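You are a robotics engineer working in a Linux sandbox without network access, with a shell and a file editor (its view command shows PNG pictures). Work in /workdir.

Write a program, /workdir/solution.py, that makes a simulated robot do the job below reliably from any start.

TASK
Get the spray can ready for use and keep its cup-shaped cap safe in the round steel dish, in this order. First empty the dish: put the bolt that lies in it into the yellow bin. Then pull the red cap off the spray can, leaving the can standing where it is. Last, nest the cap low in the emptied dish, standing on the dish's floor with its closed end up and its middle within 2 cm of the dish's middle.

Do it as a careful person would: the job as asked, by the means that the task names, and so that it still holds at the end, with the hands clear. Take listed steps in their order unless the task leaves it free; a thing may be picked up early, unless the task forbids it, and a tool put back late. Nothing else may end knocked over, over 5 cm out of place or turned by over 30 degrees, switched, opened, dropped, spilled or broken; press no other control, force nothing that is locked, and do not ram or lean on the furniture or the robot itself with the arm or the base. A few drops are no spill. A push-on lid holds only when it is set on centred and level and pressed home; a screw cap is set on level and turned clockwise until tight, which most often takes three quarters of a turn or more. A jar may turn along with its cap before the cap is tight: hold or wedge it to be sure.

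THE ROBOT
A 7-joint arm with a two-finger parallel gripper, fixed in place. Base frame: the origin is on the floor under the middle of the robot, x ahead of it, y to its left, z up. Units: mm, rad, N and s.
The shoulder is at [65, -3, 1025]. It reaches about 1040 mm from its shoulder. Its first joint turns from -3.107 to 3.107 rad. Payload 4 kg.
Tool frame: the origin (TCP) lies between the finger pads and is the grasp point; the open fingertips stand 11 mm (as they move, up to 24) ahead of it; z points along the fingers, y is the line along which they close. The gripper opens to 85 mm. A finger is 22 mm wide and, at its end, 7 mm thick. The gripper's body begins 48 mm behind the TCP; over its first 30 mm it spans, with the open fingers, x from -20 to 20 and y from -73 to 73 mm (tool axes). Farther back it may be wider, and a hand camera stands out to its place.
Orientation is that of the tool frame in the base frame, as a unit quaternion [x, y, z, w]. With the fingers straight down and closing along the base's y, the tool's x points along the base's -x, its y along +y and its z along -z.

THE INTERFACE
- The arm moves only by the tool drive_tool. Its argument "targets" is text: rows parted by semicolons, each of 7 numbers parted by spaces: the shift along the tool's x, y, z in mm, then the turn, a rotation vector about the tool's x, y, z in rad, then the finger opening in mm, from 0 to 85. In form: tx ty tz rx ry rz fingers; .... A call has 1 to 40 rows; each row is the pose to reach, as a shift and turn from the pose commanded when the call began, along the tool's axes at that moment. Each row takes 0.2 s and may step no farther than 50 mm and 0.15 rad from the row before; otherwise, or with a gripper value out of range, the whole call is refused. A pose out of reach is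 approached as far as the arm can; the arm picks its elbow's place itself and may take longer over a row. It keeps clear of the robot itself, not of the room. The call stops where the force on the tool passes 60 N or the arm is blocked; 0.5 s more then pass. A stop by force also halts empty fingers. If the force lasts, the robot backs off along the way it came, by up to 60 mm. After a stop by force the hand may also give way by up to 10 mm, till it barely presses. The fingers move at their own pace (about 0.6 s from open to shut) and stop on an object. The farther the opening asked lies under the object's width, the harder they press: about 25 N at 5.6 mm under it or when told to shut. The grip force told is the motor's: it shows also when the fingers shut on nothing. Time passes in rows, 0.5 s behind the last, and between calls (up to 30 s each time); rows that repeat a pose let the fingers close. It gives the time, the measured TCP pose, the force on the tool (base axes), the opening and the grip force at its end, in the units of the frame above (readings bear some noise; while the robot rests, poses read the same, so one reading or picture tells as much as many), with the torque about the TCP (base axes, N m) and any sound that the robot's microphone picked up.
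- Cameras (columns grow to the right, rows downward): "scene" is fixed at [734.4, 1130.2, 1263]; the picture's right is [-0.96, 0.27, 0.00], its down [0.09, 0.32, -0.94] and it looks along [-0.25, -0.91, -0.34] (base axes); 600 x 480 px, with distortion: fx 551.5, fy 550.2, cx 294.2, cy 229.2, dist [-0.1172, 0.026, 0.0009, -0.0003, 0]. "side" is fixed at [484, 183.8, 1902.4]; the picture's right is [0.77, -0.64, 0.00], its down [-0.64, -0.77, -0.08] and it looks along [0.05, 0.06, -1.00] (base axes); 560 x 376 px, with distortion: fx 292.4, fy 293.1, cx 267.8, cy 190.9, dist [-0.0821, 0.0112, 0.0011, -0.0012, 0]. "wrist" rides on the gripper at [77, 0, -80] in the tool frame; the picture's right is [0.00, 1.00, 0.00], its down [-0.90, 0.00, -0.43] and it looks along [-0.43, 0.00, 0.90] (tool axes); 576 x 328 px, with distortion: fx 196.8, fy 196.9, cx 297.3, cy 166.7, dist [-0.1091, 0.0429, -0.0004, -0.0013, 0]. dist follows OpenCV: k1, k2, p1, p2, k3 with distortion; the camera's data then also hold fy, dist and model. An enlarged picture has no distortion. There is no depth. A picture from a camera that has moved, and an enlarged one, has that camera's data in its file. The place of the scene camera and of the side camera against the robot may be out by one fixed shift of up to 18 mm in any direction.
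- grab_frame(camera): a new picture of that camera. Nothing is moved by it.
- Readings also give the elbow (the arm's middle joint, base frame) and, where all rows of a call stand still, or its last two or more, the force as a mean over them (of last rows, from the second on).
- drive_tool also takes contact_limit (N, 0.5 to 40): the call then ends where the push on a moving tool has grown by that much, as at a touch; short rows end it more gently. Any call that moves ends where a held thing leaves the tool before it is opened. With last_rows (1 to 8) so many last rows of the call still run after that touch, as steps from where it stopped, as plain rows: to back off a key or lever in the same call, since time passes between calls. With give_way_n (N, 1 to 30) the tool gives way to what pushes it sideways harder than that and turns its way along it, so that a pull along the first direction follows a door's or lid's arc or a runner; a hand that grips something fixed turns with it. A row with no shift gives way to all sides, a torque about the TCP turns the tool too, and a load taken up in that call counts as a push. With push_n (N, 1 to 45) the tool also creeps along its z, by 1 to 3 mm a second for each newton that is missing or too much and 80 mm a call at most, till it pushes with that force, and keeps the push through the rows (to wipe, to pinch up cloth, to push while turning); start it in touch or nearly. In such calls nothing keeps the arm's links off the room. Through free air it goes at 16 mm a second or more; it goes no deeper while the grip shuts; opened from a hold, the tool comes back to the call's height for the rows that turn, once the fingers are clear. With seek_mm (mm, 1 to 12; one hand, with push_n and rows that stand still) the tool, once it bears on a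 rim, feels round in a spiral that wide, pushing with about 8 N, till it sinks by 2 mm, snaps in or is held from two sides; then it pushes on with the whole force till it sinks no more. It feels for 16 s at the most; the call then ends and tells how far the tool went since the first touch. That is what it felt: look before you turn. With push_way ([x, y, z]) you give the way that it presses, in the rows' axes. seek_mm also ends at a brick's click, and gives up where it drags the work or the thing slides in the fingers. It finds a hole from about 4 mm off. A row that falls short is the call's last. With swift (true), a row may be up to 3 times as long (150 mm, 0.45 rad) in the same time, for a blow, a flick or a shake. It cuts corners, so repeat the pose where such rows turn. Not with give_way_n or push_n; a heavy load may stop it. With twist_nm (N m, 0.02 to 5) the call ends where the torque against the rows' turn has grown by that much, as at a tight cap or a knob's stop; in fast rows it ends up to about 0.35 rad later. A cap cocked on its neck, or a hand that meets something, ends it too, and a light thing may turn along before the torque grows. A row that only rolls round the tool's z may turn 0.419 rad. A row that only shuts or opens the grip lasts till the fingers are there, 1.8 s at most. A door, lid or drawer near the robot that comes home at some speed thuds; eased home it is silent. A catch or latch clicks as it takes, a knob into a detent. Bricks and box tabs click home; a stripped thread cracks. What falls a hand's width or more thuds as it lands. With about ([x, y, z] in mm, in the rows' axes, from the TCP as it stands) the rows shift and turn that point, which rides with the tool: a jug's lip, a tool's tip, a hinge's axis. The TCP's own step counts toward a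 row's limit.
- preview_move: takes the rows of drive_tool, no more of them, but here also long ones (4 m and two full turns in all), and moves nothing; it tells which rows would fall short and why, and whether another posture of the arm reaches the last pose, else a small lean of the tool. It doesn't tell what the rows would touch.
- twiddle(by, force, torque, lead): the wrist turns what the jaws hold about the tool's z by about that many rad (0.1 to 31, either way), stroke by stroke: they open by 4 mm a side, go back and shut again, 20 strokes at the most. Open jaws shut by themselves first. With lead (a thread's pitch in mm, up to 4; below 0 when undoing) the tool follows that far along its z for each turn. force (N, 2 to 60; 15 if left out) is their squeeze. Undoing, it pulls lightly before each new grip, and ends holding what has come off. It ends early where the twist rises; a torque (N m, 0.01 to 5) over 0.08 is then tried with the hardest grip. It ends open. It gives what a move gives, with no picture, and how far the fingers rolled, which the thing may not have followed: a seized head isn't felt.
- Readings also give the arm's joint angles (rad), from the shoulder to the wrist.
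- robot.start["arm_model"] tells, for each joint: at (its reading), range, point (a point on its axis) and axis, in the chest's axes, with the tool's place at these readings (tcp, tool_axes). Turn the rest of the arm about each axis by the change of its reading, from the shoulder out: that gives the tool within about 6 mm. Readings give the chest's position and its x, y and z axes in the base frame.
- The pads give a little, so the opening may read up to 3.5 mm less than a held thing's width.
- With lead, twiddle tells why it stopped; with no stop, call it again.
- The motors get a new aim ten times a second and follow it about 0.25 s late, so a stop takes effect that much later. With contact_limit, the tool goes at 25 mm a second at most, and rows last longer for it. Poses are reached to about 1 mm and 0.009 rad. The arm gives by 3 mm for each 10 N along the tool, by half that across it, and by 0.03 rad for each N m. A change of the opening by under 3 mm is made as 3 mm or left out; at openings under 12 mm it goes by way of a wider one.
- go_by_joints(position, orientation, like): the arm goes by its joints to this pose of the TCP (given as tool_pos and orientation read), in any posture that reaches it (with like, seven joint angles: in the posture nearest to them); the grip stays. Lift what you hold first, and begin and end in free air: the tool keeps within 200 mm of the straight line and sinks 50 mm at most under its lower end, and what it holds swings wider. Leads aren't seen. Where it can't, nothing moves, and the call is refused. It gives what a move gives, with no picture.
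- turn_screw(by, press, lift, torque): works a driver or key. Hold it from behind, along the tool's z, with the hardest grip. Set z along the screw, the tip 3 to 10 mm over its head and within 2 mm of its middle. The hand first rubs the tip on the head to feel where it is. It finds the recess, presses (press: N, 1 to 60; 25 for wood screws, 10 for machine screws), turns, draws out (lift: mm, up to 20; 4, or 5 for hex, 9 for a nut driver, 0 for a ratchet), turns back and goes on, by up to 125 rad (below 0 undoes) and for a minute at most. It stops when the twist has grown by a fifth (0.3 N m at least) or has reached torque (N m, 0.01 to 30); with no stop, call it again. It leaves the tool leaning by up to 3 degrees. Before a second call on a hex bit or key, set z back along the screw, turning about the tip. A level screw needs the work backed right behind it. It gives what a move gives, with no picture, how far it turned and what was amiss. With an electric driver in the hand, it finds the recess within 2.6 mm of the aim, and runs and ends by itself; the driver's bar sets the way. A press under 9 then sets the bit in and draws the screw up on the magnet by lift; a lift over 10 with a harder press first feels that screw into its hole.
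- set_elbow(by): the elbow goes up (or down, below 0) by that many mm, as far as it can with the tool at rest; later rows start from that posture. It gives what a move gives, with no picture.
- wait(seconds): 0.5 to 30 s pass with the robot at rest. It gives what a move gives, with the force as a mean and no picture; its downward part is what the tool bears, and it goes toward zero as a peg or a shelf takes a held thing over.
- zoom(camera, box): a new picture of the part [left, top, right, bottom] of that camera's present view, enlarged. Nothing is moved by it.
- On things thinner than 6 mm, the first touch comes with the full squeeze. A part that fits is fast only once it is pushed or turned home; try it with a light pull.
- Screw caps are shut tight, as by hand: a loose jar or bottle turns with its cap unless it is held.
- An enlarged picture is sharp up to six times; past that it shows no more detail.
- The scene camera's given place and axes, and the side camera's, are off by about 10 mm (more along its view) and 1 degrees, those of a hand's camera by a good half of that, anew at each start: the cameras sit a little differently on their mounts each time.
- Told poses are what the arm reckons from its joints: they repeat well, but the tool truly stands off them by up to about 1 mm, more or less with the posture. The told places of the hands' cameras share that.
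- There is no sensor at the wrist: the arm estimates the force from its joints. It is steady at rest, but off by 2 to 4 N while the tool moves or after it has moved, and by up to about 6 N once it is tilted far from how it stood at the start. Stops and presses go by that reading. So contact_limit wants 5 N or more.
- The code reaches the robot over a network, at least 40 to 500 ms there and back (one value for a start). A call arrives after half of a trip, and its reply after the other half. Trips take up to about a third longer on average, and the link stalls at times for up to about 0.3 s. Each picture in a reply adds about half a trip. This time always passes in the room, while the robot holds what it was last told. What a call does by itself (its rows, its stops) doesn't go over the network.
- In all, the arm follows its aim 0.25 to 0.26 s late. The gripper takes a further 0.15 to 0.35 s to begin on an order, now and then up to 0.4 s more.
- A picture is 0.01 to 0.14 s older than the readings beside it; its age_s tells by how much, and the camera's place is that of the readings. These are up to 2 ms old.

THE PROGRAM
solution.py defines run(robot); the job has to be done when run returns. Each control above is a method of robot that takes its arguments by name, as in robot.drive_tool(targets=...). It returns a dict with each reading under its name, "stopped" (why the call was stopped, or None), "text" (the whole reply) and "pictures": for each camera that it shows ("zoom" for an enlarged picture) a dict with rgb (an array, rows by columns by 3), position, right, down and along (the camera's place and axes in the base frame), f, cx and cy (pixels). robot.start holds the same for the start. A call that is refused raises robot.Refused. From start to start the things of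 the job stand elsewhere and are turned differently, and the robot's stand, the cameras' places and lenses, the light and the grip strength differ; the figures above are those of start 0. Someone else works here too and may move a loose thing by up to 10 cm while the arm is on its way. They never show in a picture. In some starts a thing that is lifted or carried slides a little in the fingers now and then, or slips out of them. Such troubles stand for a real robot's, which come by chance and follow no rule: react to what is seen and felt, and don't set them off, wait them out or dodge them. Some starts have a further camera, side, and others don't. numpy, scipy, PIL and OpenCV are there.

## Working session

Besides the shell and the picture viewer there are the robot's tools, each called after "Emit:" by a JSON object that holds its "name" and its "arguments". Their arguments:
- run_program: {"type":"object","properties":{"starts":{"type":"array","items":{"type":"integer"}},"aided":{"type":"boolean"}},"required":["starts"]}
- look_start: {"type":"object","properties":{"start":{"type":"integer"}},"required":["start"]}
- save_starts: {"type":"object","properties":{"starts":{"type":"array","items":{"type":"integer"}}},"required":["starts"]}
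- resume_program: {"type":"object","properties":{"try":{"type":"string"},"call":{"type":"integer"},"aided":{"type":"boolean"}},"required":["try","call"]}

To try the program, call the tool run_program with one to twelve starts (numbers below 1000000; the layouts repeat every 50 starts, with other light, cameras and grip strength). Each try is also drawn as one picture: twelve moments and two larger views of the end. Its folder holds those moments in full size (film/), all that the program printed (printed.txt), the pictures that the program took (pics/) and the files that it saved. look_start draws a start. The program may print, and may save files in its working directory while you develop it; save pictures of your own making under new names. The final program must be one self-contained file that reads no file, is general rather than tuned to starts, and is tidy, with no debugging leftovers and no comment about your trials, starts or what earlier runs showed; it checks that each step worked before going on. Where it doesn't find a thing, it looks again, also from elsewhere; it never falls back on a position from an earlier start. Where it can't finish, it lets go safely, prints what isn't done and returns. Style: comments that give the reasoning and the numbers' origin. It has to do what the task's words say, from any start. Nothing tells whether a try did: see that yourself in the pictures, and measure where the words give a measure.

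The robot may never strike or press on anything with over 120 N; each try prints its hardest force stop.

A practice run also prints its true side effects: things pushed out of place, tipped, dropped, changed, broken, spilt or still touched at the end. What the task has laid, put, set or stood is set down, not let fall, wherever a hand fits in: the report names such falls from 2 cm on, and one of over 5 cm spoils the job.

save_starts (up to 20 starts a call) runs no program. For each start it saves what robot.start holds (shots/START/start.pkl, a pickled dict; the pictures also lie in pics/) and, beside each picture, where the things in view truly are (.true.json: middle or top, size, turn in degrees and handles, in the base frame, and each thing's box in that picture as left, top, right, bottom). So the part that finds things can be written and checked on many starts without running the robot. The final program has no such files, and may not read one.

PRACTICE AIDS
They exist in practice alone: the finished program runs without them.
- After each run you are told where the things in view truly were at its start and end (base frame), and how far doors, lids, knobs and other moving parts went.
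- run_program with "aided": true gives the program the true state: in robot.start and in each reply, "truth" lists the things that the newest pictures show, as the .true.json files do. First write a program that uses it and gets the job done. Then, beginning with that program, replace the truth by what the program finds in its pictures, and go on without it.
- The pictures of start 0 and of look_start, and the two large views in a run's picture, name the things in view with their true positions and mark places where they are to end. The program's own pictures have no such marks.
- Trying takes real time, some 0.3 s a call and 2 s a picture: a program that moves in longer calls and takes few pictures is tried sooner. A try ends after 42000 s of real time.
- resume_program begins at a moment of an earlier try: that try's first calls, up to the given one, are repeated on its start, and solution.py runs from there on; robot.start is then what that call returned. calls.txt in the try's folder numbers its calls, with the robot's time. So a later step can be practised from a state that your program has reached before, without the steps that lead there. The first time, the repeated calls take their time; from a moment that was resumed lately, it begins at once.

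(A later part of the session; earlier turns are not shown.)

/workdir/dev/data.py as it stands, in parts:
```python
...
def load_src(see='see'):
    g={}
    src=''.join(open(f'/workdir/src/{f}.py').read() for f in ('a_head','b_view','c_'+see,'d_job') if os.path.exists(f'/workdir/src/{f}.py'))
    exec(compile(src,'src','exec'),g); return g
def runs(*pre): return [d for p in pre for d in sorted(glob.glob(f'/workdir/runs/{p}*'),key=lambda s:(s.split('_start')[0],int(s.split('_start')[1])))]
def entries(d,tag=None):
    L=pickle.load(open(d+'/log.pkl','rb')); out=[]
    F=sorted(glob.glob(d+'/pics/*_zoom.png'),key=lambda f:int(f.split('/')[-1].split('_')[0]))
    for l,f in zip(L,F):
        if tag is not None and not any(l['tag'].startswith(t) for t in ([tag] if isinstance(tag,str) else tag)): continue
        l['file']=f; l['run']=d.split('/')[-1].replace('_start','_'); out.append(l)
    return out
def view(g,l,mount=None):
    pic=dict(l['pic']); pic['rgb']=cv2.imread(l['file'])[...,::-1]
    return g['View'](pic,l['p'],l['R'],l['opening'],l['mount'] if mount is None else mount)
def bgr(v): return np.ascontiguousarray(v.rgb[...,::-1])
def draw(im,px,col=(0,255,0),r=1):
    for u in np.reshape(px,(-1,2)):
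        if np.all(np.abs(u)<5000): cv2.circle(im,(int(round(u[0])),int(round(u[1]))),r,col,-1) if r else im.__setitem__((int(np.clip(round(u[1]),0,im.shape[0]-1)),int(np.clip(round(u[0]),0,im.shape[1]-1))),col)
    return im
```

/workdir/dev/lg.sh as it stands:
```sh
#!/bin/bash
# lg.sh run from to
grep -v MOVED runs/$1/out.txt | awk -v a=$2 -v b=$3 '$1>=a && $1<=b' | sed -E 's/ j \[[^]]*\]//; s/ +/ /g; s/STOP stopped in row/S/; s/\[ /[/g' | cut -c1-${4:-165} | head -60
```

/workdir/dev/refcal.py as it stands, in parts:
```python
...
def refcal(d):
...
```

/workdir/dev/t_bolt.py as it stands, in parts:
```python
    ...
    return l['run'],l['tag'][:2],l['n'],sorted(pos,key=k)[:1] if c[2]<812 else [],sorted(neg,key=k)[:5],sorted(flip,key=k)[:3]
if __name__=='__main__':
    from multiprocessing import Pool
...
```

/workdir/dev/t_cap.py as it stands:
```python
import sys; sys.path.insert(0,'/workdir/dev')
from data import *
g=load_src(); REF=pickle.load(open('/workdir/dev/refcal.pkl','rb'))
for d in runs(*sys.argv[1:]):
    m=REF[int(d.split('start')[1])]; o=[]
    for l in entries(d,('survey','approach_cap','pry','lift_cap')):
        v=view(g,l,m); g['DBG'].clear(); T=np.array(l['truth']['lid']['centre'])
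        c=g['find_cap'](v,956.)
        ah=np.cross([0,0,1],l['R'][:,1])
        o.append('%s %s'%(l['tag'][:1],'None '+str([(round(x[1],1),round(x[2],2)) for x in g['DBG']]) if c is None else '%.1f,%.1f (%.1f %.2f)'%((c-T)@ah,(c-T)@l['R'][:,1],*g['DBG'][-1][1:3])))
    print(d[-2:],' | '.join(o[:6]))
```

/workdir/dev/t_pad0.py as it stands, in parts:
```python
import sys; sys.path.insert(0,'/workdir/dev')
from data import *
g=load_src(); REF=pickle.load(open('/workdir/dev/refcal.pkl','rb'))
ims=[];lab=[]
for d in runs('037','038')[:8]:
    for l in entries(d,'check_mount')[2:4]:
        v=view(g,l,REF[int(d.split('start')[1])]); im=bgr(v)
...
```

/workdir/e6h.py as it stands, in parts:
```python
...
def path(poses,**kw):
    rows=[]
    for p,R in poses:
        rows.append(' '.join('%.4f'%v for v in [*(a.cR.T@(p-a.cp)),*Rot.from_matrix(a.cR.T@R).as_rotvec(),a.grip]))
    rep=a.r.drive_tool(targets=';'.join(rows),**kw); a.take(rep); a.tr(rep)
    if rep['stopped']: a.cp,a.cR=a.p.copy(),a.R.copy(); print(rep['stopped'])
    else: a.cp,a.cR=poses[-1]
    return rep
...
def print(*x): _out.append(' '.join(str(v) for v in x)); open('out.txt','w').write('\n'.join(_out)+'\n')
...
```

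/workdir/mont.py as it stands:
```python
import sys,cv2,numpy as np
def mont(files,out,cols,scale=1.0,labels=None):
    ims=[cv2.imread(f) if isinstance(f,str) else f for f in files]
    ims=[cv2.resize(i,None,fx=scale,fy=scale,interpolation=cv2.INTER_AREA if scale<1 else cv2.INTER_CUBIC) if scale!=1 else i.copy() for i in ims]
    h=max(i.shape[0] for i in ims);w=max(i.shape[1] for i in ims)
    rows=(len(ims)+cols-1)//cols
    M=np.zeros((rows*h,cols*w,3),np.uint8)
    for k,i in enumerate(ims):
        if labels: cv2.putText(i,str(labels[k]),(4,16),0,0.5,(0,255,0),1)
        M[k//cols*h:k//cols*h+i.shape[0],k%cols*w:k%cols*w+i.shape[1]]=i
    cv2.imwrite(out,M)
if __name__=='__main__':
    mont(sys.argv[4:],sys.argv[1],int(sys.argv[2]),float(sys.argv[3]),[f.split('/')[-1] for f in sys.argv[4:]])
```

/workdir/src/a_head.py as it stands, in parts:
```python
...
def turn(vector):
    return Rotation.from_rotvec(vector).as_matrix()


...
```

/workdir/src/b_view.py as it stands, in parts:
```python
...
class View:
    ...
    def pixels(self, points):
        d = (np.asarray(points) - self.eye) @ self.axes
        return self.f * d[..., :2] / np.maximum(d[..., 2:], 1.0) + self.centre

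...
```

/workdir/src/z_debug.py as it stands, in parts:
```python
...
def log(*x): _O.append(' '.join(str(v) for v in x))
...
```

View /workdir/v/a.png

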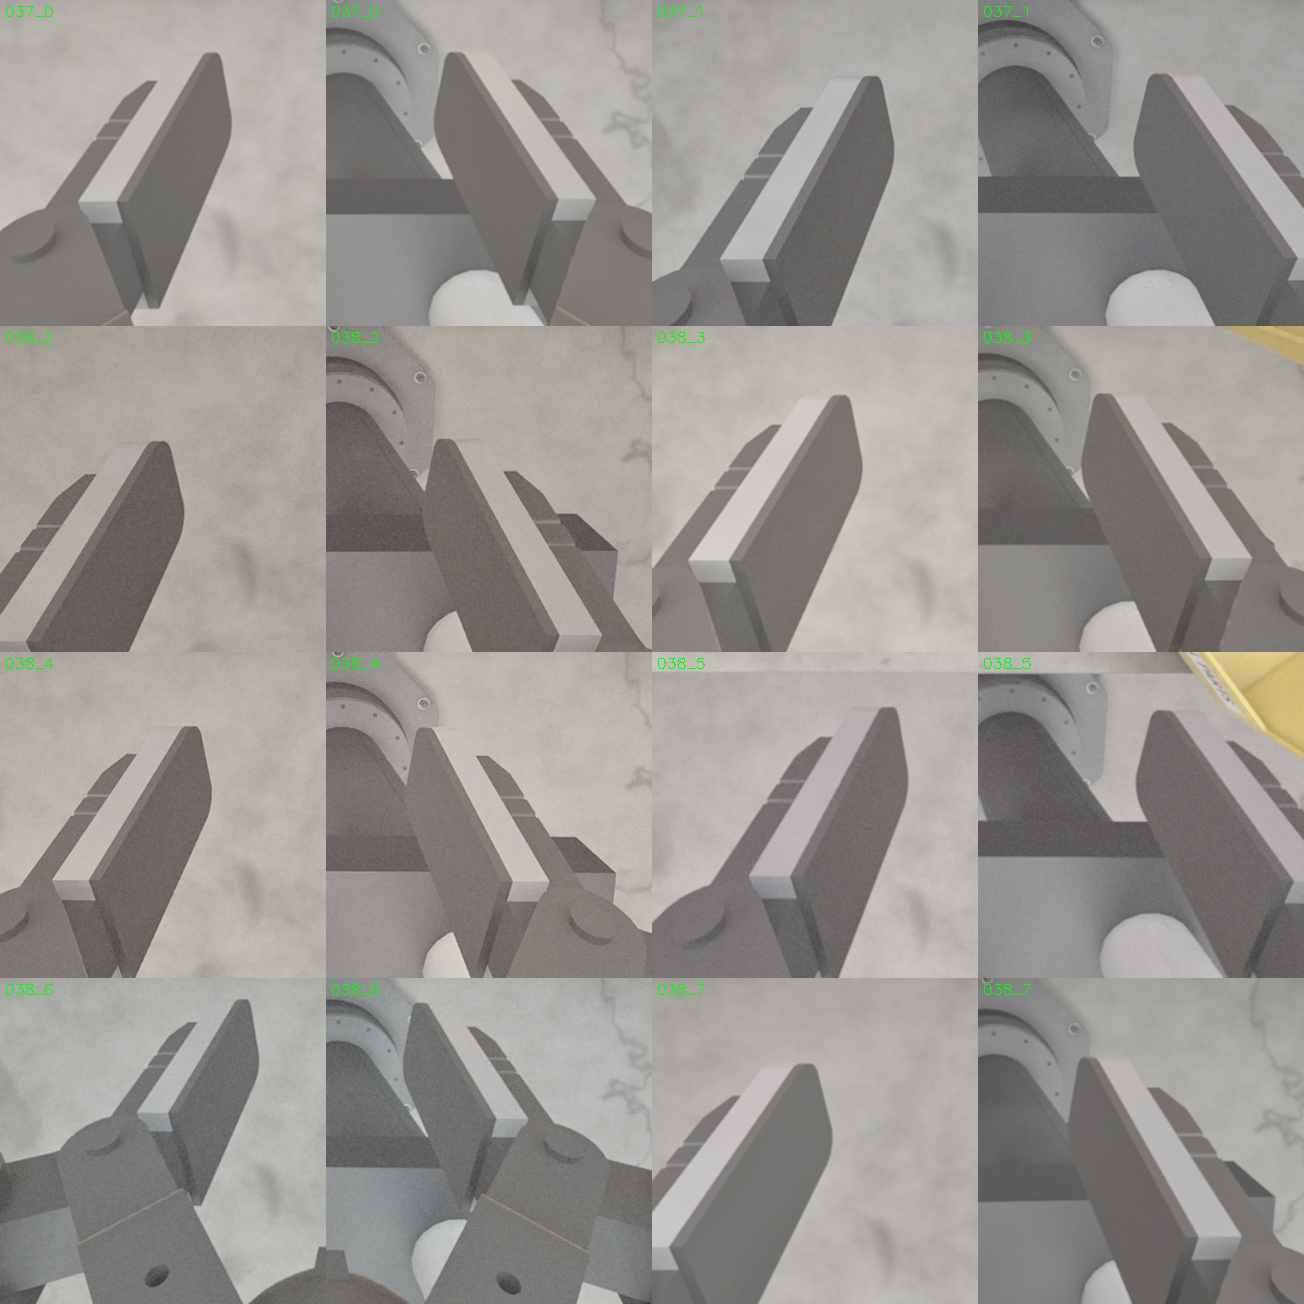

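```bash
cd /workdir && cat > dev/t_pad.py <<'E'
import sys,time; sys.path.insert(0,'/workdir/dev')
from data import *
from scipy import ndimage,optimize
g=load_src(); REF=pickle.load(open('/workdir/dev/refcal.pkl','rb')); turn=g['turn']
M0=dict(a=1.5,b=6.7,back=-26.,tip=12.,r=4.5,xr=7.5,far=-11.,ya=0.)
def edges(o,M):
    # (from, to, toward the lighter side)
    a,b,back,tip,r,xr,far,ya=[M[k] for k in M0]
    E=[((11,a,back+1),(11,a,tip-r-1),(0,1,0),12),((11,b,back+1),(11,b,-8),(0,-1,0),8),
       ((xr,a+1,back),(xr,b-1,back),(1,0,0),6),((far,ya,-12),(far,ya,tip-r),(-1,0,0),8),((r-11,ya,tip),(11-r,ya,tip),(0,0,1),6)]
    P=[];N=[]
    for p,q,n,k in E: P+=list(np.linspace(p,q,k)); N+=[n]*k
    for t in np.linspace(.3,1.3,4):
        for s in (1,-1): P.append((s*(11-r+r*np.cos(t)),ya if s<0 else a*.5,tip-r+r*np.sin(t))) if s<0 or t>.9 else None; N.append((s*np.cos(t),0,np.sin(t))) if s<0 or t>.9 else None
    P=np.array(P)+[0,o/2,0]; N=np.array(N,float)
    return [(P*[1,s,1],N*[1,s,1]) for s in(-1,1)]
def score(V,I,E,x,w):
    x=np.atleast_2d(x); tot=0
    for v,im,(P,N) in zip(V,I,E):
        Rm=turn(x[0,3:]); eye=v.R.T@(v.eye-v.p)+x[:,None,:3]; A=Rm@v.R.T@v.axes
        def px(Q): d=(Q-eye)@A; return v.f*d[...,:2]/d[...,2:]+v.centre
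        u=px(P); n=px(P+.1*N)-u
        s=lambda q:ndimage.map_coordinates(im,[q[...,1],q[...,0]],order=1,mode='nearest')
        n=n/np.linalg.norm(n,axis=-1,keepdims=True)*w*v.f/110
        tot=tot+np.tanh((s(u+n)-s(u-n))/.5).mean(-1)/2
    return tot
def imgs(V,w): return [cv2.GaussianBlur(np.log(v.rgb.mean(2,dtype=np.float32)+15),(0,0),max(.6,.7*w*v.f/110)) for v in V]
def refine(V,I,E,x,w):
    sc=np.array([1,1,1,.01,.01,.01])
    r=optimize.minimize(lambda u:-score(V,I,E,u*sc,w)[0]+2e-3*np.sum(u[3:]**2),x/sc,method='BFGS',options=dict(eps=1e-2,maxiter=60))
    return r.x*sc,-r.fun
def cal(V,M):
    E=edges(V[0].opening,M)
    G=np.stack(np.meshgrid(*[np.arange(-h,h+.1,1.5) for h in(18,15,27)],[0],[0],[0]),-1).reshape(-1,6)
    s=score(V,imgs(V,1.2),E,G,1.2); x=G[s.argmax()]; second=s[np.linalg.norm(G-x,axis=1)>8].max()
    for w in (1.,.5): x,f=refine(V,imgs(V,w),E,x,w)
    return x,f,s.max(),second
if __name__=='__main__':
    ims=[]; OUT={}
    for d in runs('037','038'):
        k=int(d.split('start')[1])
        V=[view(g,l,np.zeros(6)) for l in entries(d,'check_mount')[2:4]]
        t=time.time(); x,f,s,s2=cal(V,M0); OUT[k]=x
        W=[view(g,entries(d,'survey')[0],np.zeros(6))]*2; y,f2,_,_=cal(W,M0)
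        c=np.array([77,0,-80.]); err=lambda m:(m[:3]-np.cross(m[3:],c))
        print(k,x[:3],np.degrees(x[3:]),'%.2f %.2f/%.2f'%(f,s,s2),'vs ref',err(x)-err(REF[k]),np.degrees(x[3:]-REF[k][3:]),'full',err(y)-err(x),'%.1fs'%(time.time()-t))
        if k<6:
          for l,(P,N) in zip(entries(d,'check_mount')[2:4],edges(85.1,M0)):
            v=view(g,l,x); im=(255*(bgr(v)/255.)**0.5).astype(np.uint8); ims.append(draw(im,v.pixels(v.p+P@v.R.T),(0,0,255))[:,125:451])
    mont(ims,'v/a.png',4,1)
E
python dev/t_pad.py
```

```text
0 [-0.06 -1.89 -3.22] [-0.17  0.02 -0.11] 0.72 0.73/0.44 vs ref [ 0.41 -1.51  1.12] [ 0.01 -0.56  0.  ] full [-0.27  0.18  0.09] 0.9s
1 [-1.79 -5.49  6.88] [ 0.03 -0.33 -0.17] 0.71 0.63/0.38 vs ref [0.39 0.41 1.06] [-0.34  0.2  -0.59] full [-0.29  0.11  0.08] 0.8s
2 [2.79 2.86 8.93] [-0.29 -0.06 -0.07] 0.61 0.60/0.41 vs ref [ 0.24 -0.14  2.81] [ 0.07 -0.33  0.32] full [-0.27 -0.08 -0.05] 0.9s
3 [-1.1  -0.    1.15] [-0.24  0.01 -0.07] 0.70 0.67/0.41 vs ref [-1.03 -1.14  0.62] [ 0.11 -0.18  0.26] full [-0.12  0.24  0.1 ] 0.8s
4 [ 4.23  2.54 -4.06] [ 0.22  0.02 -0.03] 0.66 0.61/0.44 vs ref [-0.13 -0.86  0.54] [ 0.12 -0.07  0.07] full [-0.23  0.19 -0.  ] 0.8s
5 [-1.77 -7.65  2.91] [ 0.37 -0.17 -0.24] 0.70 0.69/0.41 vs ref [ 0.4  -0.58  0.18] [-0.35  0.36 -0.2 ] full [-0.25  0.09  0.02] 0.9s
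6 [  2.48  -1.55 -20.19] [ 0.24 -0.26 -0.52] 0.71 0.67/0.39 vs ref [-1.35 -1.4   0.61] [-0.29 -0.13 -0.21] full [-0.18  0.22  0.08] 0.9s
7 [-2.33  4.01  5.72] [-0.61  0.28  0.29] 0.67 0.66/0.40 vs ref [ 0.86 -1.11 -0.01] [-0.38 -0.32 -0.39] full [-0.12  0.29  0.01] 0.9s
8 [-0.07 -0.05  2.07] [-0.13 -0.36  0.02] 0.71 0.71/0.42 vs ref [0.39 1.05 1.15] [-0.09  0.22 -0.05] full [-0.04  0.16  0.09] 0.8s
9 [ 5.86 -0.27 -6.09] [-0.16 -0.1   0.28] 0.68 0.65/0.40 vs ref [-0.06 -0.74  0.48] [-0.3  -0.15 -0.55] full [-0.17 -0.04 -0.04] 0.8s
10 [-0.05  1.06 -2.85] [-0.19 -0.26 -0.17] 0.65 0.66/0.46 vs ref [-0.38  1.09  1.87] [-0.    0.72  0.04] full [-0.09  0.22  0.17] 0.9s
11 [ 1.35 -1.34  3.07] [-0.14 -0.12 -0.11] 0.69 0.68/0.43 vs ref [ 0.69 -0.31  0.96] [-0.38  0.72 -0.38] full [-0.13  0.2   0.15] 0.9s
12 [-4.63  0.18 -3.24] [ 0.32  0.12 -0.43] 0.69 0.68/0.45 vs ref [-0.61 -0.57  0.84] [-0.27 -0.73 -0.3 ] full [-0.12  0.2  -0.1 ] 0.9s
13 [ 2.41 -1.98 -5.36] [-0.19 -0.05  0.02] 0.72 0.72/0.47 vs ref [0.95 0.59 1.51] [ 0.24 -0.11  0.24] full [-0.61 -0.04 -0.02] 0.9s
```

View /workdir/v/a.png

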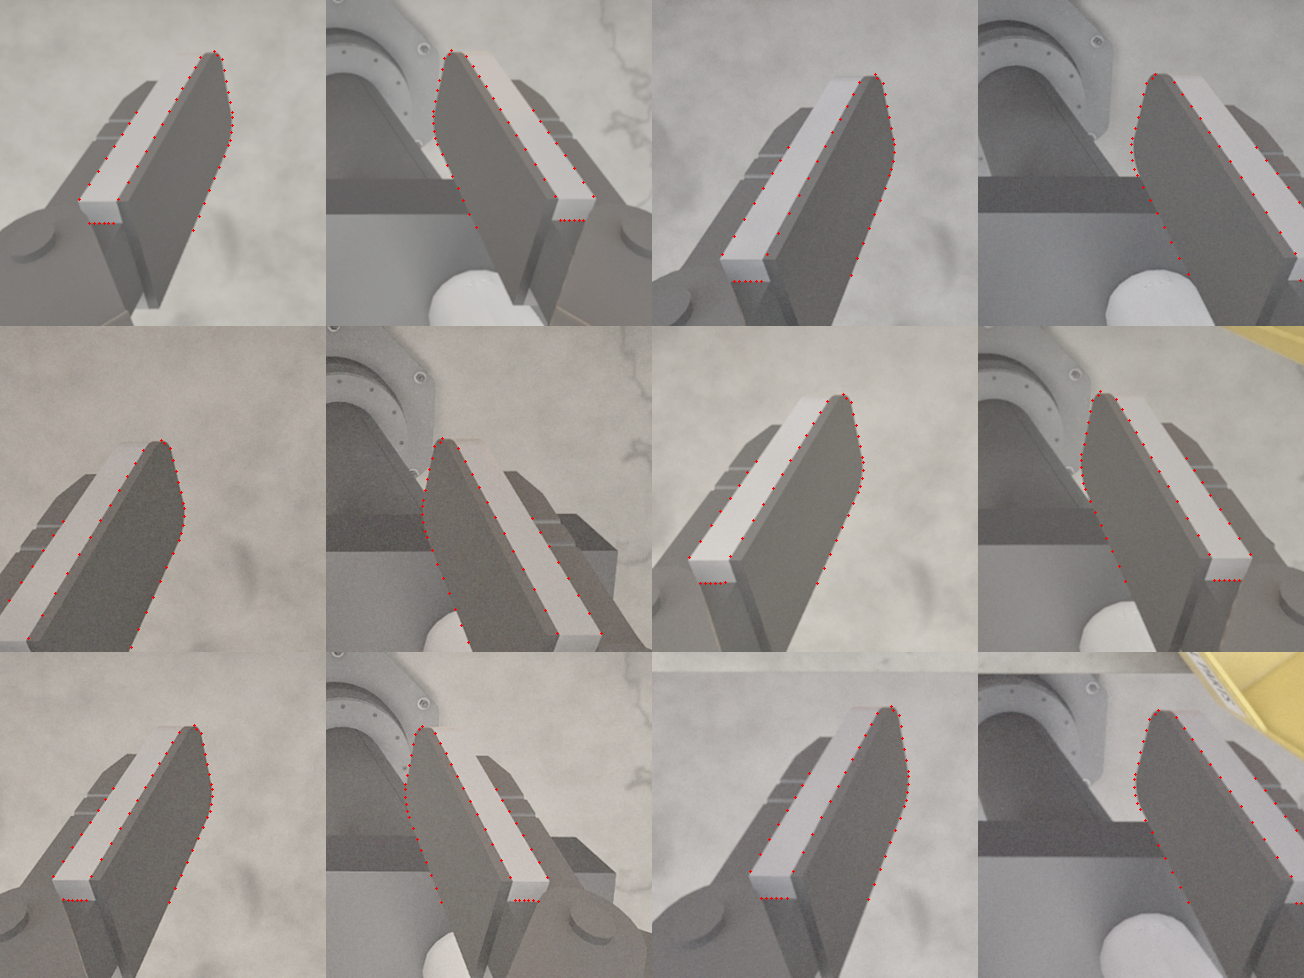

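```bash
cd /workdir && cat > dev/t_pad2.py <<'E'
import sys; sys.path.insert(0,'/workdir/dev')
from t_pad import *
D=runs('037','038'); VS=[[view(g,l,np.zeros(6)) for l in entries(d,'check_mount')[2:4]] for d in D]
X=[cal(V,M0)[0] for V in VS]; IS=[imgs(V,.4) for V in VS]
K=['a','b','back','tip','r','xr']; M=dict(M0); M['tip']=11.3; M['back']=-26.5
sc=np.array([1,1,1,.01,.01,.01])
for it in range(8):
    for i,(V,I) in enumerate(zip(VS,IS)):
        E=edges(V[0].opening,M)
        X[i]=optimize.minimize(lambda u:-score(V,I,E,u*sc,.4)[0]+5e-4*np.sum(u[3:]**2),X[i]/sc,method='BFGS',options=dict(eps=1e-2,maxiter=60)).x*sc
    K2=[k for k in K if k!='tip']
    f=lambda m:-np.mean([score(V,I,edges(V[0].opening,{**M,**dict(zip(K2,m))}),x,.4)[0] for V,I,x in zip(VS,IS,X)])
    r=optimize.minimize(f,[M[k] for k in K2],method='BFGS',options=dict(eps=1e-2,maxiter=10)); M.update(zip(K2,r.x)); print(r.x,r.fun)
R=np.array([REF[i] for i in range(14)]); X=np.array(X); c=np.array([77,0,-80.]); err=lambda m:(m[:,:3]-np.cross(m[:,3:],c))
print('pos vs ref',(err(X)-err(R)).mean(0),(err(X)-err(R)).std(0)); print('rot',np.degrees((X-R)[:,3:].mean(0)),np.degrees((X-R)[:,3:].std(0)),np.degrees(R[:,3:].std(0)))
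pickle.dump(dict(enumerate(X)),open('/workdir/dev/padcal.pkl','wb'))
E
python dev/t_pad2.py; sed -i 's/refcal.pkl/padcal.pkl/' dev/t_cap.py; python dev/t_cap.py 037 038
```

```text
[  1.51   6.62 -26.41   4.28   7.37] -0.6830935
[  1.48   6.58 -26.41   4.28   7.36] -0.6847468
[  1.46   6.57 -26.41   4.28   7.35] -0.68540955
[  1.45   6.55 -26.4    4.3    7.33] -0.6855573
[  1.43   6.53 -26.39   4.31   7.3 ] -0.685857
[  1.42   6.52 -26.39   4.32   7.29] -0.68602353
[  1.42   6.52 -26.39   4.32   7.28] -0.68613386
[  1.42   6.52 -26.39   4.32   7.28] -0.68614763
pos vs ref [-0.1  -0.41  0.47] [0.64 0.83 0.67]
rot [-0.21 -0.17 -0.24] [0.18 0.32 0.25] [0.37 0.54 0.37]
t0 s -3.0,2.1 (0.7 0.97) | a -1.3,0.5 (0.2 0.99) | a -1.7,0.5 (0.2 0.99) | a -1.0,0.3 (0.3 0.98) | p 0.4,0.2 (0.1 0.98) | l 0.1,0.7 (0.5 0.96)
t1 s -0.6,0.8 (0.7 0.95) | a -0.2,0.4 (0.3 0.98) | a -0.2,-0.0 (0.2 0.98) | a -0.3,-0.7 (0.1 0.99) | p 0.2,-1.0 (0.2 0.98) | l 0.2,-0.8 (0.3 0.97)
t2 s 0.8,4.0 (0.8 0.97) | a -1.9,1.7 (0.4 0.98) | a -2.0,1.6 (0.4 0.98) | a -1.1,1.8 (0.4 0.98) | p -0.5,2.4 (0.7 0.97) | l -0.7,1.6 (0.2 0.99)
t3 s -0.8,-1.0 (0.7 0.96) | a -1.6,-0.5 (0.3 0.98) | a -1.4,-0.2 (0.3 0.98) | a -1.4,-0.6 (0.2 0.99) | p -0.1,0.1 (0.4 0.98) | l -1.0,0.9 (0.4 0.98)
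t4 s -1.4,-0.5 (0.8 0.96) | a -1.4,-0.5 (0.3 0.98) | a -1.8,-0.4 (0.3 0.98) | a -1.2,-0.6 (0.2 0.99) | p -0.4,-0.2 (0.4 0.98) | a -1.6,0.0 (0.4 0.98)
t5 s -0.9,1.5 (0.6 0.96) | a 0.6,-1.4 (0.3 0.98) | a -0.2,-1.6 (0.3 0.98) | a -0.4,-1.6 (0.3 0.98) | p -0.6,-2.0 (0.3 0.97) | l -0.9,-0.9 (0.8 0.95)
t6 s -2.4,1.7 (1.0 0.96) | a -0.9,1.0 (0.2 0.99) | a -0.7,0.8 (0.2 0.99) | a -0.5,0.7 (0.2 0.99) | p -0.1,0.7 (0.3 0.98) | l None [(np.float64(1.5), np.float64(0.78))]
t7 s -2.3,5.6 (0.7 0.96) | a -2.4,1.0 (0.2 0.99) | a -2.1,0.7 (0.2 0.99) | a -1.7,0.4 (0.2 0.99) | p -0.7,0.0 (0.3 0.98) | l -0.9,-0.8 (0.2 0.98)
t8 s -0.2,-0.1 (0.5 0.96)
t9 s -1.3,3.2 (0.5 0.95) | a -1.1,1.3 (0.1 0.99) | a -0.9,1.2 (0.1 0.99) | a -0.7,0.9 (0.1 0.99) | p 0.2,0.5 (0.3 0.98) | l 0.3,0.1 (0.1 0.98)
10 s 0.1,0.9 (1.3 0.94) | a 0.8,-0.3 (0.3 0.98) | a 0.9,-0.4 (0.3 0.98) | a 0.7,-0.4 (0.3 0.98) | p 1.2,-0.8 (0.5 0.98) | l 0.6,-1.0 (0.1 0.99)
11 s 1.1,-0.1 (1.5 0.92) | a 1.8,-0.5 (0.6 0.97) | a 1.4,-0.7 (0.3 0.98) | a 1.0,-0.6 (0.1 0.99) | p 0.8,-0.9 (0.2 0.98) | l 0.6,0.1 (0.3 0.95)
12 s -3.5,2.8 (0.9 0.96) | a -2.2,0.5 (0.2 0.99) | a -1.6,0.0 (0.2 0.99) | a -1.5,0.2 (0.3 0.99) | p -0.1,-0.2 (0.4 0.98) | l 0.1,-0.1 (0.1 0.98)
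13 s -2.6,1.2 (1.8 0.92) | a -0.8,-0.3 (0.5 0.98) | a -0.5,-0.5 (0.6 0.97) | a -0.5,-0.4 (0.3 0.98) | p -0.0,-0.5 (0.4 0.98) | l 0.0,0.1 (0.2 0.98)
```

```bash
cd /workdir && dev/lg.sh 038_start8 20 110 150 | grep -v "pick_bolt\|search" | head -40; echo; dev/lg.sh 038_start13 40 60 150 | head; echo ; grep -n "nest_cap\|lift_cap" runs/038_start13/out.txt runs/038_start2/out.txt | sed -E 's/ j \[[^]]*\]//; s/ +/ /g' | cut -c14-200 | head -24
```

```text
29 38s lay_bolt_in_bin/empty_dish [535.5 150.1 869.2] F [0.6 -0.1 -0.2] o 9.7 31.5 b [536, 150, 853]/1 
30 39s carry/lay_bolt_in_bin [535.2 150.4 937.8] F [-0.3 -0.2 1. ] o 0.0 25.5 b [532, 137, 803]/0 S 4: the held thing left the tool; the commande
31 40s carry/lay_bolt_in_bin [535.2 150.4 937.8] F [0.1 0.3 0.4] o 0.0 25.9 b [532, 137, 803]/0 
32 41s empty_dish [534.8 150.3 960.6] F [0.8 -0.2 0.7] o 0.0 25.6 b [532, 137, 803]/0 
33 43s rise/stand_over [534.8 150.4 1041.1] F [0.8 -0.8 0.1] o 0.0 25.6 b [532, 137, 803]/0 
34 47s swing/stand_over [452.3 124.9 1049.3] F [1. -1. 1.4] o 0.0 26.3 b [532, 137, 803]/0 
35 48s swing/stand_over [452.4 125.2 1049.4] F [1.3 -0.8 1.4] o 0.0 25.6 b [532, 137, 803]/0 
53 66s lay_bolt_in_bin/empty_dish [532.9 137.6 869.1] F [0.6 0.8 1.4] o 0.0 2.7 b [545, 131, 811]/41 
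54 67s empty_dish [532.7 137.8 869.9] F [0.1 0.7 1.6] o 0.0 25.6 b [553, 126, 802]/60 S 1: the held thing left the tool; the commande
55 68s empty_dish [532.4 137.7 960.2] F [0.2 -1.3 1. ] o 0.0 25.9 b [553, 126, 802]/60 
56 69s rise/stand_over [532.5 138. 1041.1] F [0.5 -0.6 0.6] o 0.0 25.9 b [553, 126, 802]/60 
57 74s swing/stand_over [449.8 114.3 1049.3] F [0.2 -1.4 1.3] o 0.0 26.2 b [553, 126, 802]/60 
58 75s swing/stand_over [449.9 114.1 1049.4] F [0.4 -1.7 1.5] o 0.0 25.4 b [553, 126, 802]/60 
76 93s lay_bolt_in_bin/empty_dish [554.2 125.4 869.6] F [0.1 -0.8 0. ] o 0.0 25.2 b [566, 124, 802]/60 S 3: the held thing left the tool; the commande
77 94s lay_bolt_in_bin/empty_dish [554.2 125.4 869.5] F [0.1 -0.8 0. ] o 0.0 25.7 b [566, 124, 802]/60 
78 96s empty_dish [554.1 125. 959.8] F [0.3 -0.9 -0.2] o 0.0 25.8 b [566, 124, 802]/60 
79 97s rise/stand_over [554.4 125.5 1041.3] F [1.2 -1.1 0.7] o 0.0 25.6 b [566, 124, 802]/60 
80 101s swing/stand_over [470.6 104.4 1049.5] F [-0.6 -1.3 1.5] o 0.0 25.9 b [566, 124, 802]/60 
81 102s swing/stand_over [469.8 105.4 1049.5] F [-0.5 -1.9 1.1] o 0.0 25.4 b [566, 124, 802]/60 
99 119s lay_bolt_in_bin/empty_dish [565. 124.1 868.5] F [-0.1 -0.5 0.7] o 9.9 31.7 b [567, 123, 849]/51 
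100 120s carry/lay_bolt_in_bin [565.6 123.5 959.8] F [-0.6 -1.2 -0.8] o 9.9 31.9 b [567, 122, 941]/51 
101 123s carry/lay_bolt_in_bin [498.5 -148.6 959.5] F [-0.3 0.3 0.4] o 0.0 25.6 b [467, -152, 792]/170 heard: thud S 11: the held thing left the tool;
102 124s carry/lay_bolt_in_bin [498.5 -148.7 959.6] F [-0.6 0.2 0.5] o 0.0 25.7 b [470, -152, 785]/172 
103 125s empty_dish [498.5 -148.7 959.5] F [-0.6 0.2 0.5] o 0.0 26.0 b [470, -152, 785]/172 
104 126s rise/stand_over [497.9 -148.1 1041.6] F [0.1 -1.2 0.9] o 0.0 25.8 b [470, -152, 785]/172 
105 129s swing/stand_over [416.9 -120.3 1049.7] F [1. -0.6 1.8] o 0.0 25.4 b [470, -152, 785]/172 
106 130s swing/stand_over [417. -120.4 1049.6] F [0.9 -0.7 1.6] o 0.0 25.9 b [470, -152, 785]/172 

41 59s pick_bolt/empty_dish [507.1 188.8 843.6] F [0.7 -0.1 1.4] o 33.6 0.0 b [507, 189, 803]/0 
42 61s touch_down/pick_bolt [507. 188.3 817. ] F [0.3 -2.1 -0.2] o 33.6 0.2 b [507, 189, 802]/0 S 7: the force on the tool changed by as much a
43 62s pick_bolt/empty_dish [507.3 188.6 819.2] F [1. -0.6 -1. ] o 33.6 0.1 b [507, 189, 803]/0 
44 64s fingers/pick_bolt [507.3 188.6 819.3] F [0.9 -0.7 -1.1] o 9.6 29.9 b [507, 189, 803]/0 
45 66s lay_bolt_in_bin/empty_dish [507.6 188.4 868.7] F [-0.4 -0.5 -1.2] o 9.6 30.0 b [507, 189, 852]/0 
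46 68s carry/lay_bolt_in_bin [507.3 189.1 960.1] F [0.8 0. -1.8] o 9.6 29.5 b [507, 189, 944]/0 
47 72s carry/lay_bolt_in_bin [562.4 -246.1 961.7] F [-0.7 0. 0.2] o 9.6 29.9 b [562, -246, 945]/4 
48 73s lay_bolt_in_bin/empty_dish [562.4 -246.5 951.5] F [0. -0.5 0.5] o 9.6 29.6 b [562, -247, 935]/4 
50 74s lay_bolt_in_bin/empty_dish [562.2 -247. 922.5] F [0.1 -0.6 -0.6] o 9.6 29.6 b [562, -247, 906]/4 
52 76s lay_bolt_in_bin/empty_dish [562.5 -246.7 902.5] F [-1.2 -0.2 -0.3] o 9.6 29.6 b [562, -247, 886]/4 

t13/out.txt:71:85 128s lift_cap/uncap [621.6 532.4 938.2] F [ 1.3 -2.2 0.1] o 85.2 0.1 l [624, 534, 934]/0 c [624, 534, 861]/0 
t13/out.txt:72:86 131s fingers/lift_cap [621.8 532.1 938.5] F [ 1.4 -1.7 -0.1] o 65.6 29.6 l [624, 534, 934]/0 c [624, 534, 861]/0 
t13/out.txt:73:87 132s lift_cap/uncap [621.3 532.9 950.1] F [ 1.3 -1.7 -0.3] o 65.6 30.2 l [624, 535, 946]/0 c [624, 534, 861]/0 
t13/out.txt:74:88 134s lift_cap/uncap [621.1 532.4 984.2] F [ 1.3 -2.2 -1.4] o 65.6 29.7 l [624, 535, 980]/0 c [624, 534, 861]/0 
t13/out.txt:75:89 135s carry/nest_cap [ 621.4 532.2 1024.6] F [ 0.7 -2.1 -0.9] o 65.6 29.7 l [624, 534, 1020]/0 c [624, 534, 861]/0 
t13/out.txt:76:90 138s carry/nest_cap [ 571.9 338.8 1023.5] F [ 1.4 -0.8 0.7] o 0.0 22.7 l [663, 455, 805]/175 c [624, 534, 861]/0 heard: thud STOP stopped in row 8: the held thing left t
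t13/out.txt:77:91 140s carry/nest_cap [ 571.9 339. 1023.5] F [ 1.2 -0.9 0.8] o 0.0 22.8 l [663, 455, 805]/175 c [624, 534, 861]/0 
t2/out.txt:103:88 102s lift_cap/uncap [600.1 632.4 937.7] F [ 1.1 -1.3 1.4] o 85.1 0.1 l [602, 634, 934]/0 c [601, 634, 861]/0 
t2/out.txt:106:89 104s fingers/lift_cap [600.3 632.3 938.5] F [ 0.6 -2.1 2.2] o 65.6 38.5 l [601, 635, 934]/0 c [601, 634, 861]/0 
t2/out.txt:109:90 105s lift_cap/uncap [600.1 632.7 949.9] F [ 0.6 -1.4 0.1] o 65.6 38.7 l [600, 635, 945]/0 c [602, 634, 861]/0 
t2/out.txt:112:91 106s lift_cap/uncap [600.2 632.3 984.1] F [ 1.2 -0.6 -0.5] o 65.6 39.1 l [600, 635, 980]/0 c [602, 634, 861]/0 
t2/out.txt:115:92 108s carry/nest_cap [ 599.8 632.5 1023.9] F [ 0.4 -1.2 -0.7] o 65.6 38.3 l [600, 635, 1020]/0 c [602, 634, 861]/0 
t2/out.txt:116:93 109s carry/nest_cap [ 593.6 460.7 1024.1] F [ 0.9 -0.4 -0.1] o 14.4 0.0 l [797, 592, 809]/4 c [602, 634, 861]/0 heard: thud STOP stopped in row 7: the held thing left th
t2/out.txt:117:94 111s carry/nest_cap [ 594. 460.4 1023.9] F [ 0.6 -0.9 0.3] o 0.0 30.5 l [796, 588, 803]/0 c [602, 634, 861]/0 
```

```bash
cd /workdir && python - <<'E'
import json,glob,collections,numpy as np
S=collections.defaultdict(dict)
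for k in range(40):
    for f in glob.glob(f'shots/{k}/pics/*.true.json'):
        J=json.load(open(f)); J=J if isinstance(J,list) else J.get('things',J)
        for t in J: S[t['name']][k]=t
for n,T in S.items():
    c=np.array([t.get('centre',t.get('top')) for t in T.values()]); dx=np.array([np.subtract(t.get('centre',t.get('top'))[:2],S['parts dish'][k]['top'][:2]) for k,t in T.items()])
    t=list(T.values())[0]
    print(n,len(T),t.get('size'),'z',c[:,2].min(),c[:,2].max(),t.get('foot_top_z'),'dx',dx[:,0].min(),dx[:,0].max(),'dy',dx[:,1].min(),dx[:,1].max(),'mind',int(np.linalg.norm(dx,axis=1).min()))
E
```

```text
bolt 40 [58.0, 20.0, 17.0] z 803.0 803.0 [794.0, 811.0] dx 0.0 0.0 dy 0.0 0.0 mind 0
parts bin 40 [150.0, 235.0, 125.0] z 842.0 842.0 [780.0, 905.0] dx -73.0 43.0 dy -517.0 -218.0 mind 218
penetrating oil can 40 [66.0, 66.0, 162.0] z 861.0 861.0 [780.0, 941.0] dx -100.0 128.0 dy 136.0 434.0 mind 138
lid 40 [66.0, 66.0, 46.0] z 933.0 933.0 [910.0, 956.0] dx -100.0 128.0 dy 136.0 434.0 mind 138
parts dish 40 [94.0, 94.0] z 794.0 794.0 None dx 0.0 0.0 dy 0.0 0.0 mind 0
steel parts dish 15 [150.0, 146.0, 42.0] z 801.0 801.0 [780.0, 822.0] dx 0.0 0.0 dy 0.0 0.0 mind 0
```

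```bash
cd /workdir && python - <<'E'
from dev.data import *
import collections
S=collections.defaultdict(dict)
for d in runs('037','038'):
    L=entries(d); k=int(d.split('start')[1])
    for n,t in L[-1]['truth'].items(): S[n][k]=(t,L[0]['truth'])
for n,T in S.items():
    if n in('bolt','lid','parts bin','parts dish','steel parts dish','penetrating oil can'): continue
    print(n,len(T),list(T.values())[0][0].get('size'),list(T.values())[0][0].get('foot_top_z'),[ (k,[int(v) for v in np.subtract(t.get('centre',t.get('top'))[:2],T0['parts dish']['top'][:2])]) for k,(t,T0) in T.items()][:9])
E
python - <<'E'
import sys; sys.path.insert(0,'/workdir')
from dev.data import *
ims=[bgr(view(load_src(),entries(d,'survey')[0])) for d in runs('037','038')[:12]]
mont(ims,'/workdir/v/a.png',3,0.9,list(range(12)))
E
```

```text
reflector bag 14 [190.0, 108.0, 54.0] [784.0, 838.0] [(0, [197, -514]), (1, [198, -514]), (2, [197, -514]), (3, [197, -514]), (4, [198, -514]), (5, [197, -514]), (6, [197, -514]), (7, [197, -514]), (8, [198, -514])]
nipple tray 9 [150.0, 110.0, 16.0] [780.0, 796.0] [(0, [20, 720]), (2, [20, 720]), (3, [20, 720]), (5, [20, 720]), (6, [20, 720]), (7, [20, 720]), (10, [20, 720]), (12, [20, 720]), (13, [20, 720])]
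tiny yellow leaf 3 [8.0, 11.0, 2.0] [780.0, 782.0] [(0, [200, 515]), (2, [200, 515]), (6, [200, 515])]
spoke nipple 3 [6.0, 6.0, 12.0] [783.0, 790.0] [(0, [-17, 711]), (2, [-12, 693]), (6, [28, 709])]
rear axle nut 11 [17.0, 15.0, 9.0] [780.0, 789.0] [(1, [-65, -690]), (3, [-65, -690]), (4, [-65, -690]), (5, [-65, -690]), (6, [-65, -690]), (7, [-65, -690]), (9, [-65, -690]), (10, [-65, -690]), (11, [-65, -690])]
front axle nut 10 [15.0, 13.0, 9.0] [780.0, 789.0] [(1, [-55, -725]), (4, [-55, -725]), (5, [-55, -725]), (6, [-55, -725]), (7, [-55, -725]), (9, [-55, -725]), (10, [-55, -725]), (11, [-55, -725]), (12, [-55, -725])]
spoke key 11 [40.0, 40.0, 9.0] [780.0, 789.0] [(1, [65, -700]), (4, [65, -700]), (5, [65, -700]), (6, [65, -700]), (7, [65, -700]), (8, [65, -700]), (9, [65, -700]), (10, [65, -700]), (11, [65, -700])]
spanner 6 [195.0, 34.0, 10.0] [778.0, 790.0] [(1, [-5, -800]), (6, [-5, -800]), (7, [-5, -800]), (9, [-5, -800]), (10, [-5, -800]), (13, [-5, -800])]
green parts bag 5 [113.0, 151.0, 53.0] [784.0, 837.0] [(2, [402, -480]), (6, [402, -480]), (10, [402, -480]), (11, [402, -480]), (13, [402, -480])]
printed hang tag 2 [263.0, 237.0, 1.0] [780.0, 781.0] [(6, [452, 516]), (13, [452, 516])]
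wrapped seat post 3 [101.0, 196.0, 25.0] [784.0, 809.0] [(10, [398, -561]), (11, [398, -561]), (13, [398, -561])]
black wrapped seat post 1 [168.0, 276.0, 27.0] [784.0, 811.0] [(13, [355, -682])]
bolt bag 1 [146.0, 124.0, 92.0] [788.0, 882.0] [(13, [440, -522])]
large brown leaf 1 [75.0, 30.0, 5.0] [780.0, 785.0] [(13, [486, 322])]
hang tag cord 1 None None [(13, [491, 410])]
```

View /workdir/v/a.png

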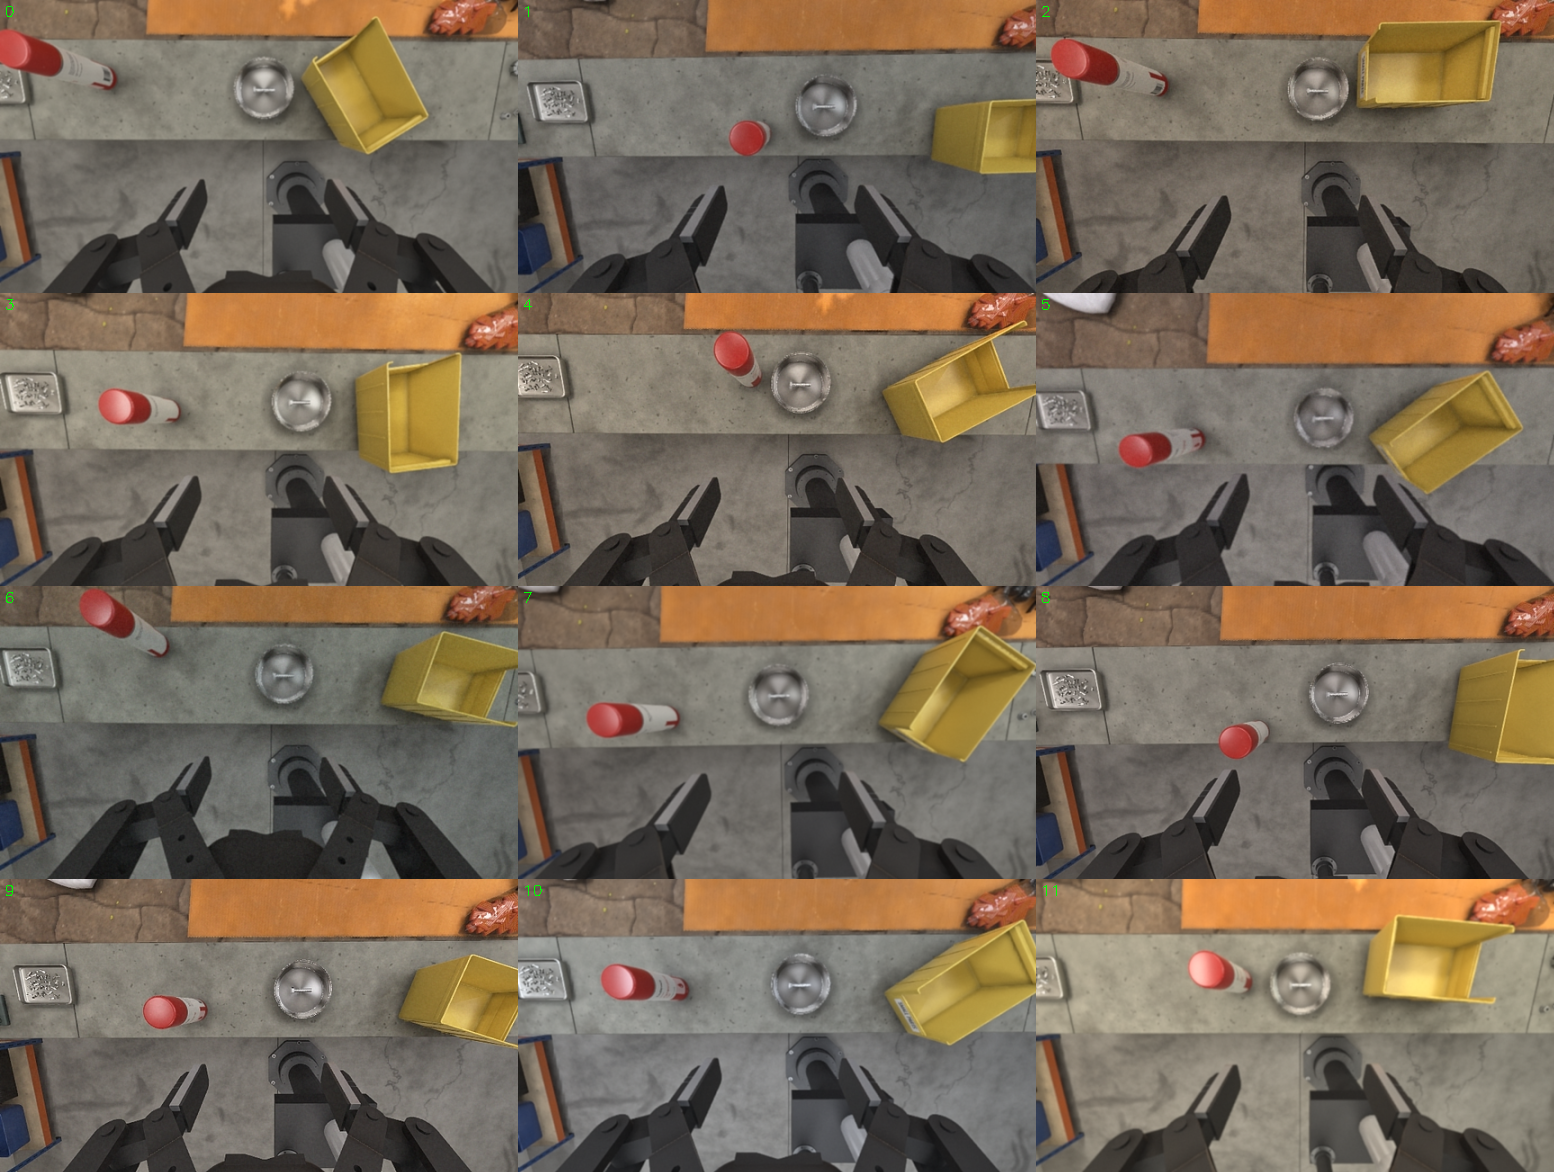

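```bash
cd /workdir && python - <<'E'
from dev.data import *
g=load_src(); ims=[]
for d in runs('038_start13','038_start2'): ims.append(bgr(view(g,entries(d)[-1])))
for d in runs('037','038_start3','038_start5','038_start11'):
    E=entries(d); ims+= [bgr(view(g,E[-1]))[:,125:451],bgr(view(g,E[-2]))[:,125:451]]
ims=[cv2.resize(ims[0][40:200,180:340],(326,326)),cv2.resize(ims[1][0:160,100:260],(326,326))]+ims[2:]
mont(ims,'v/a.png',4,1)
E
```

```text
(no output)
```

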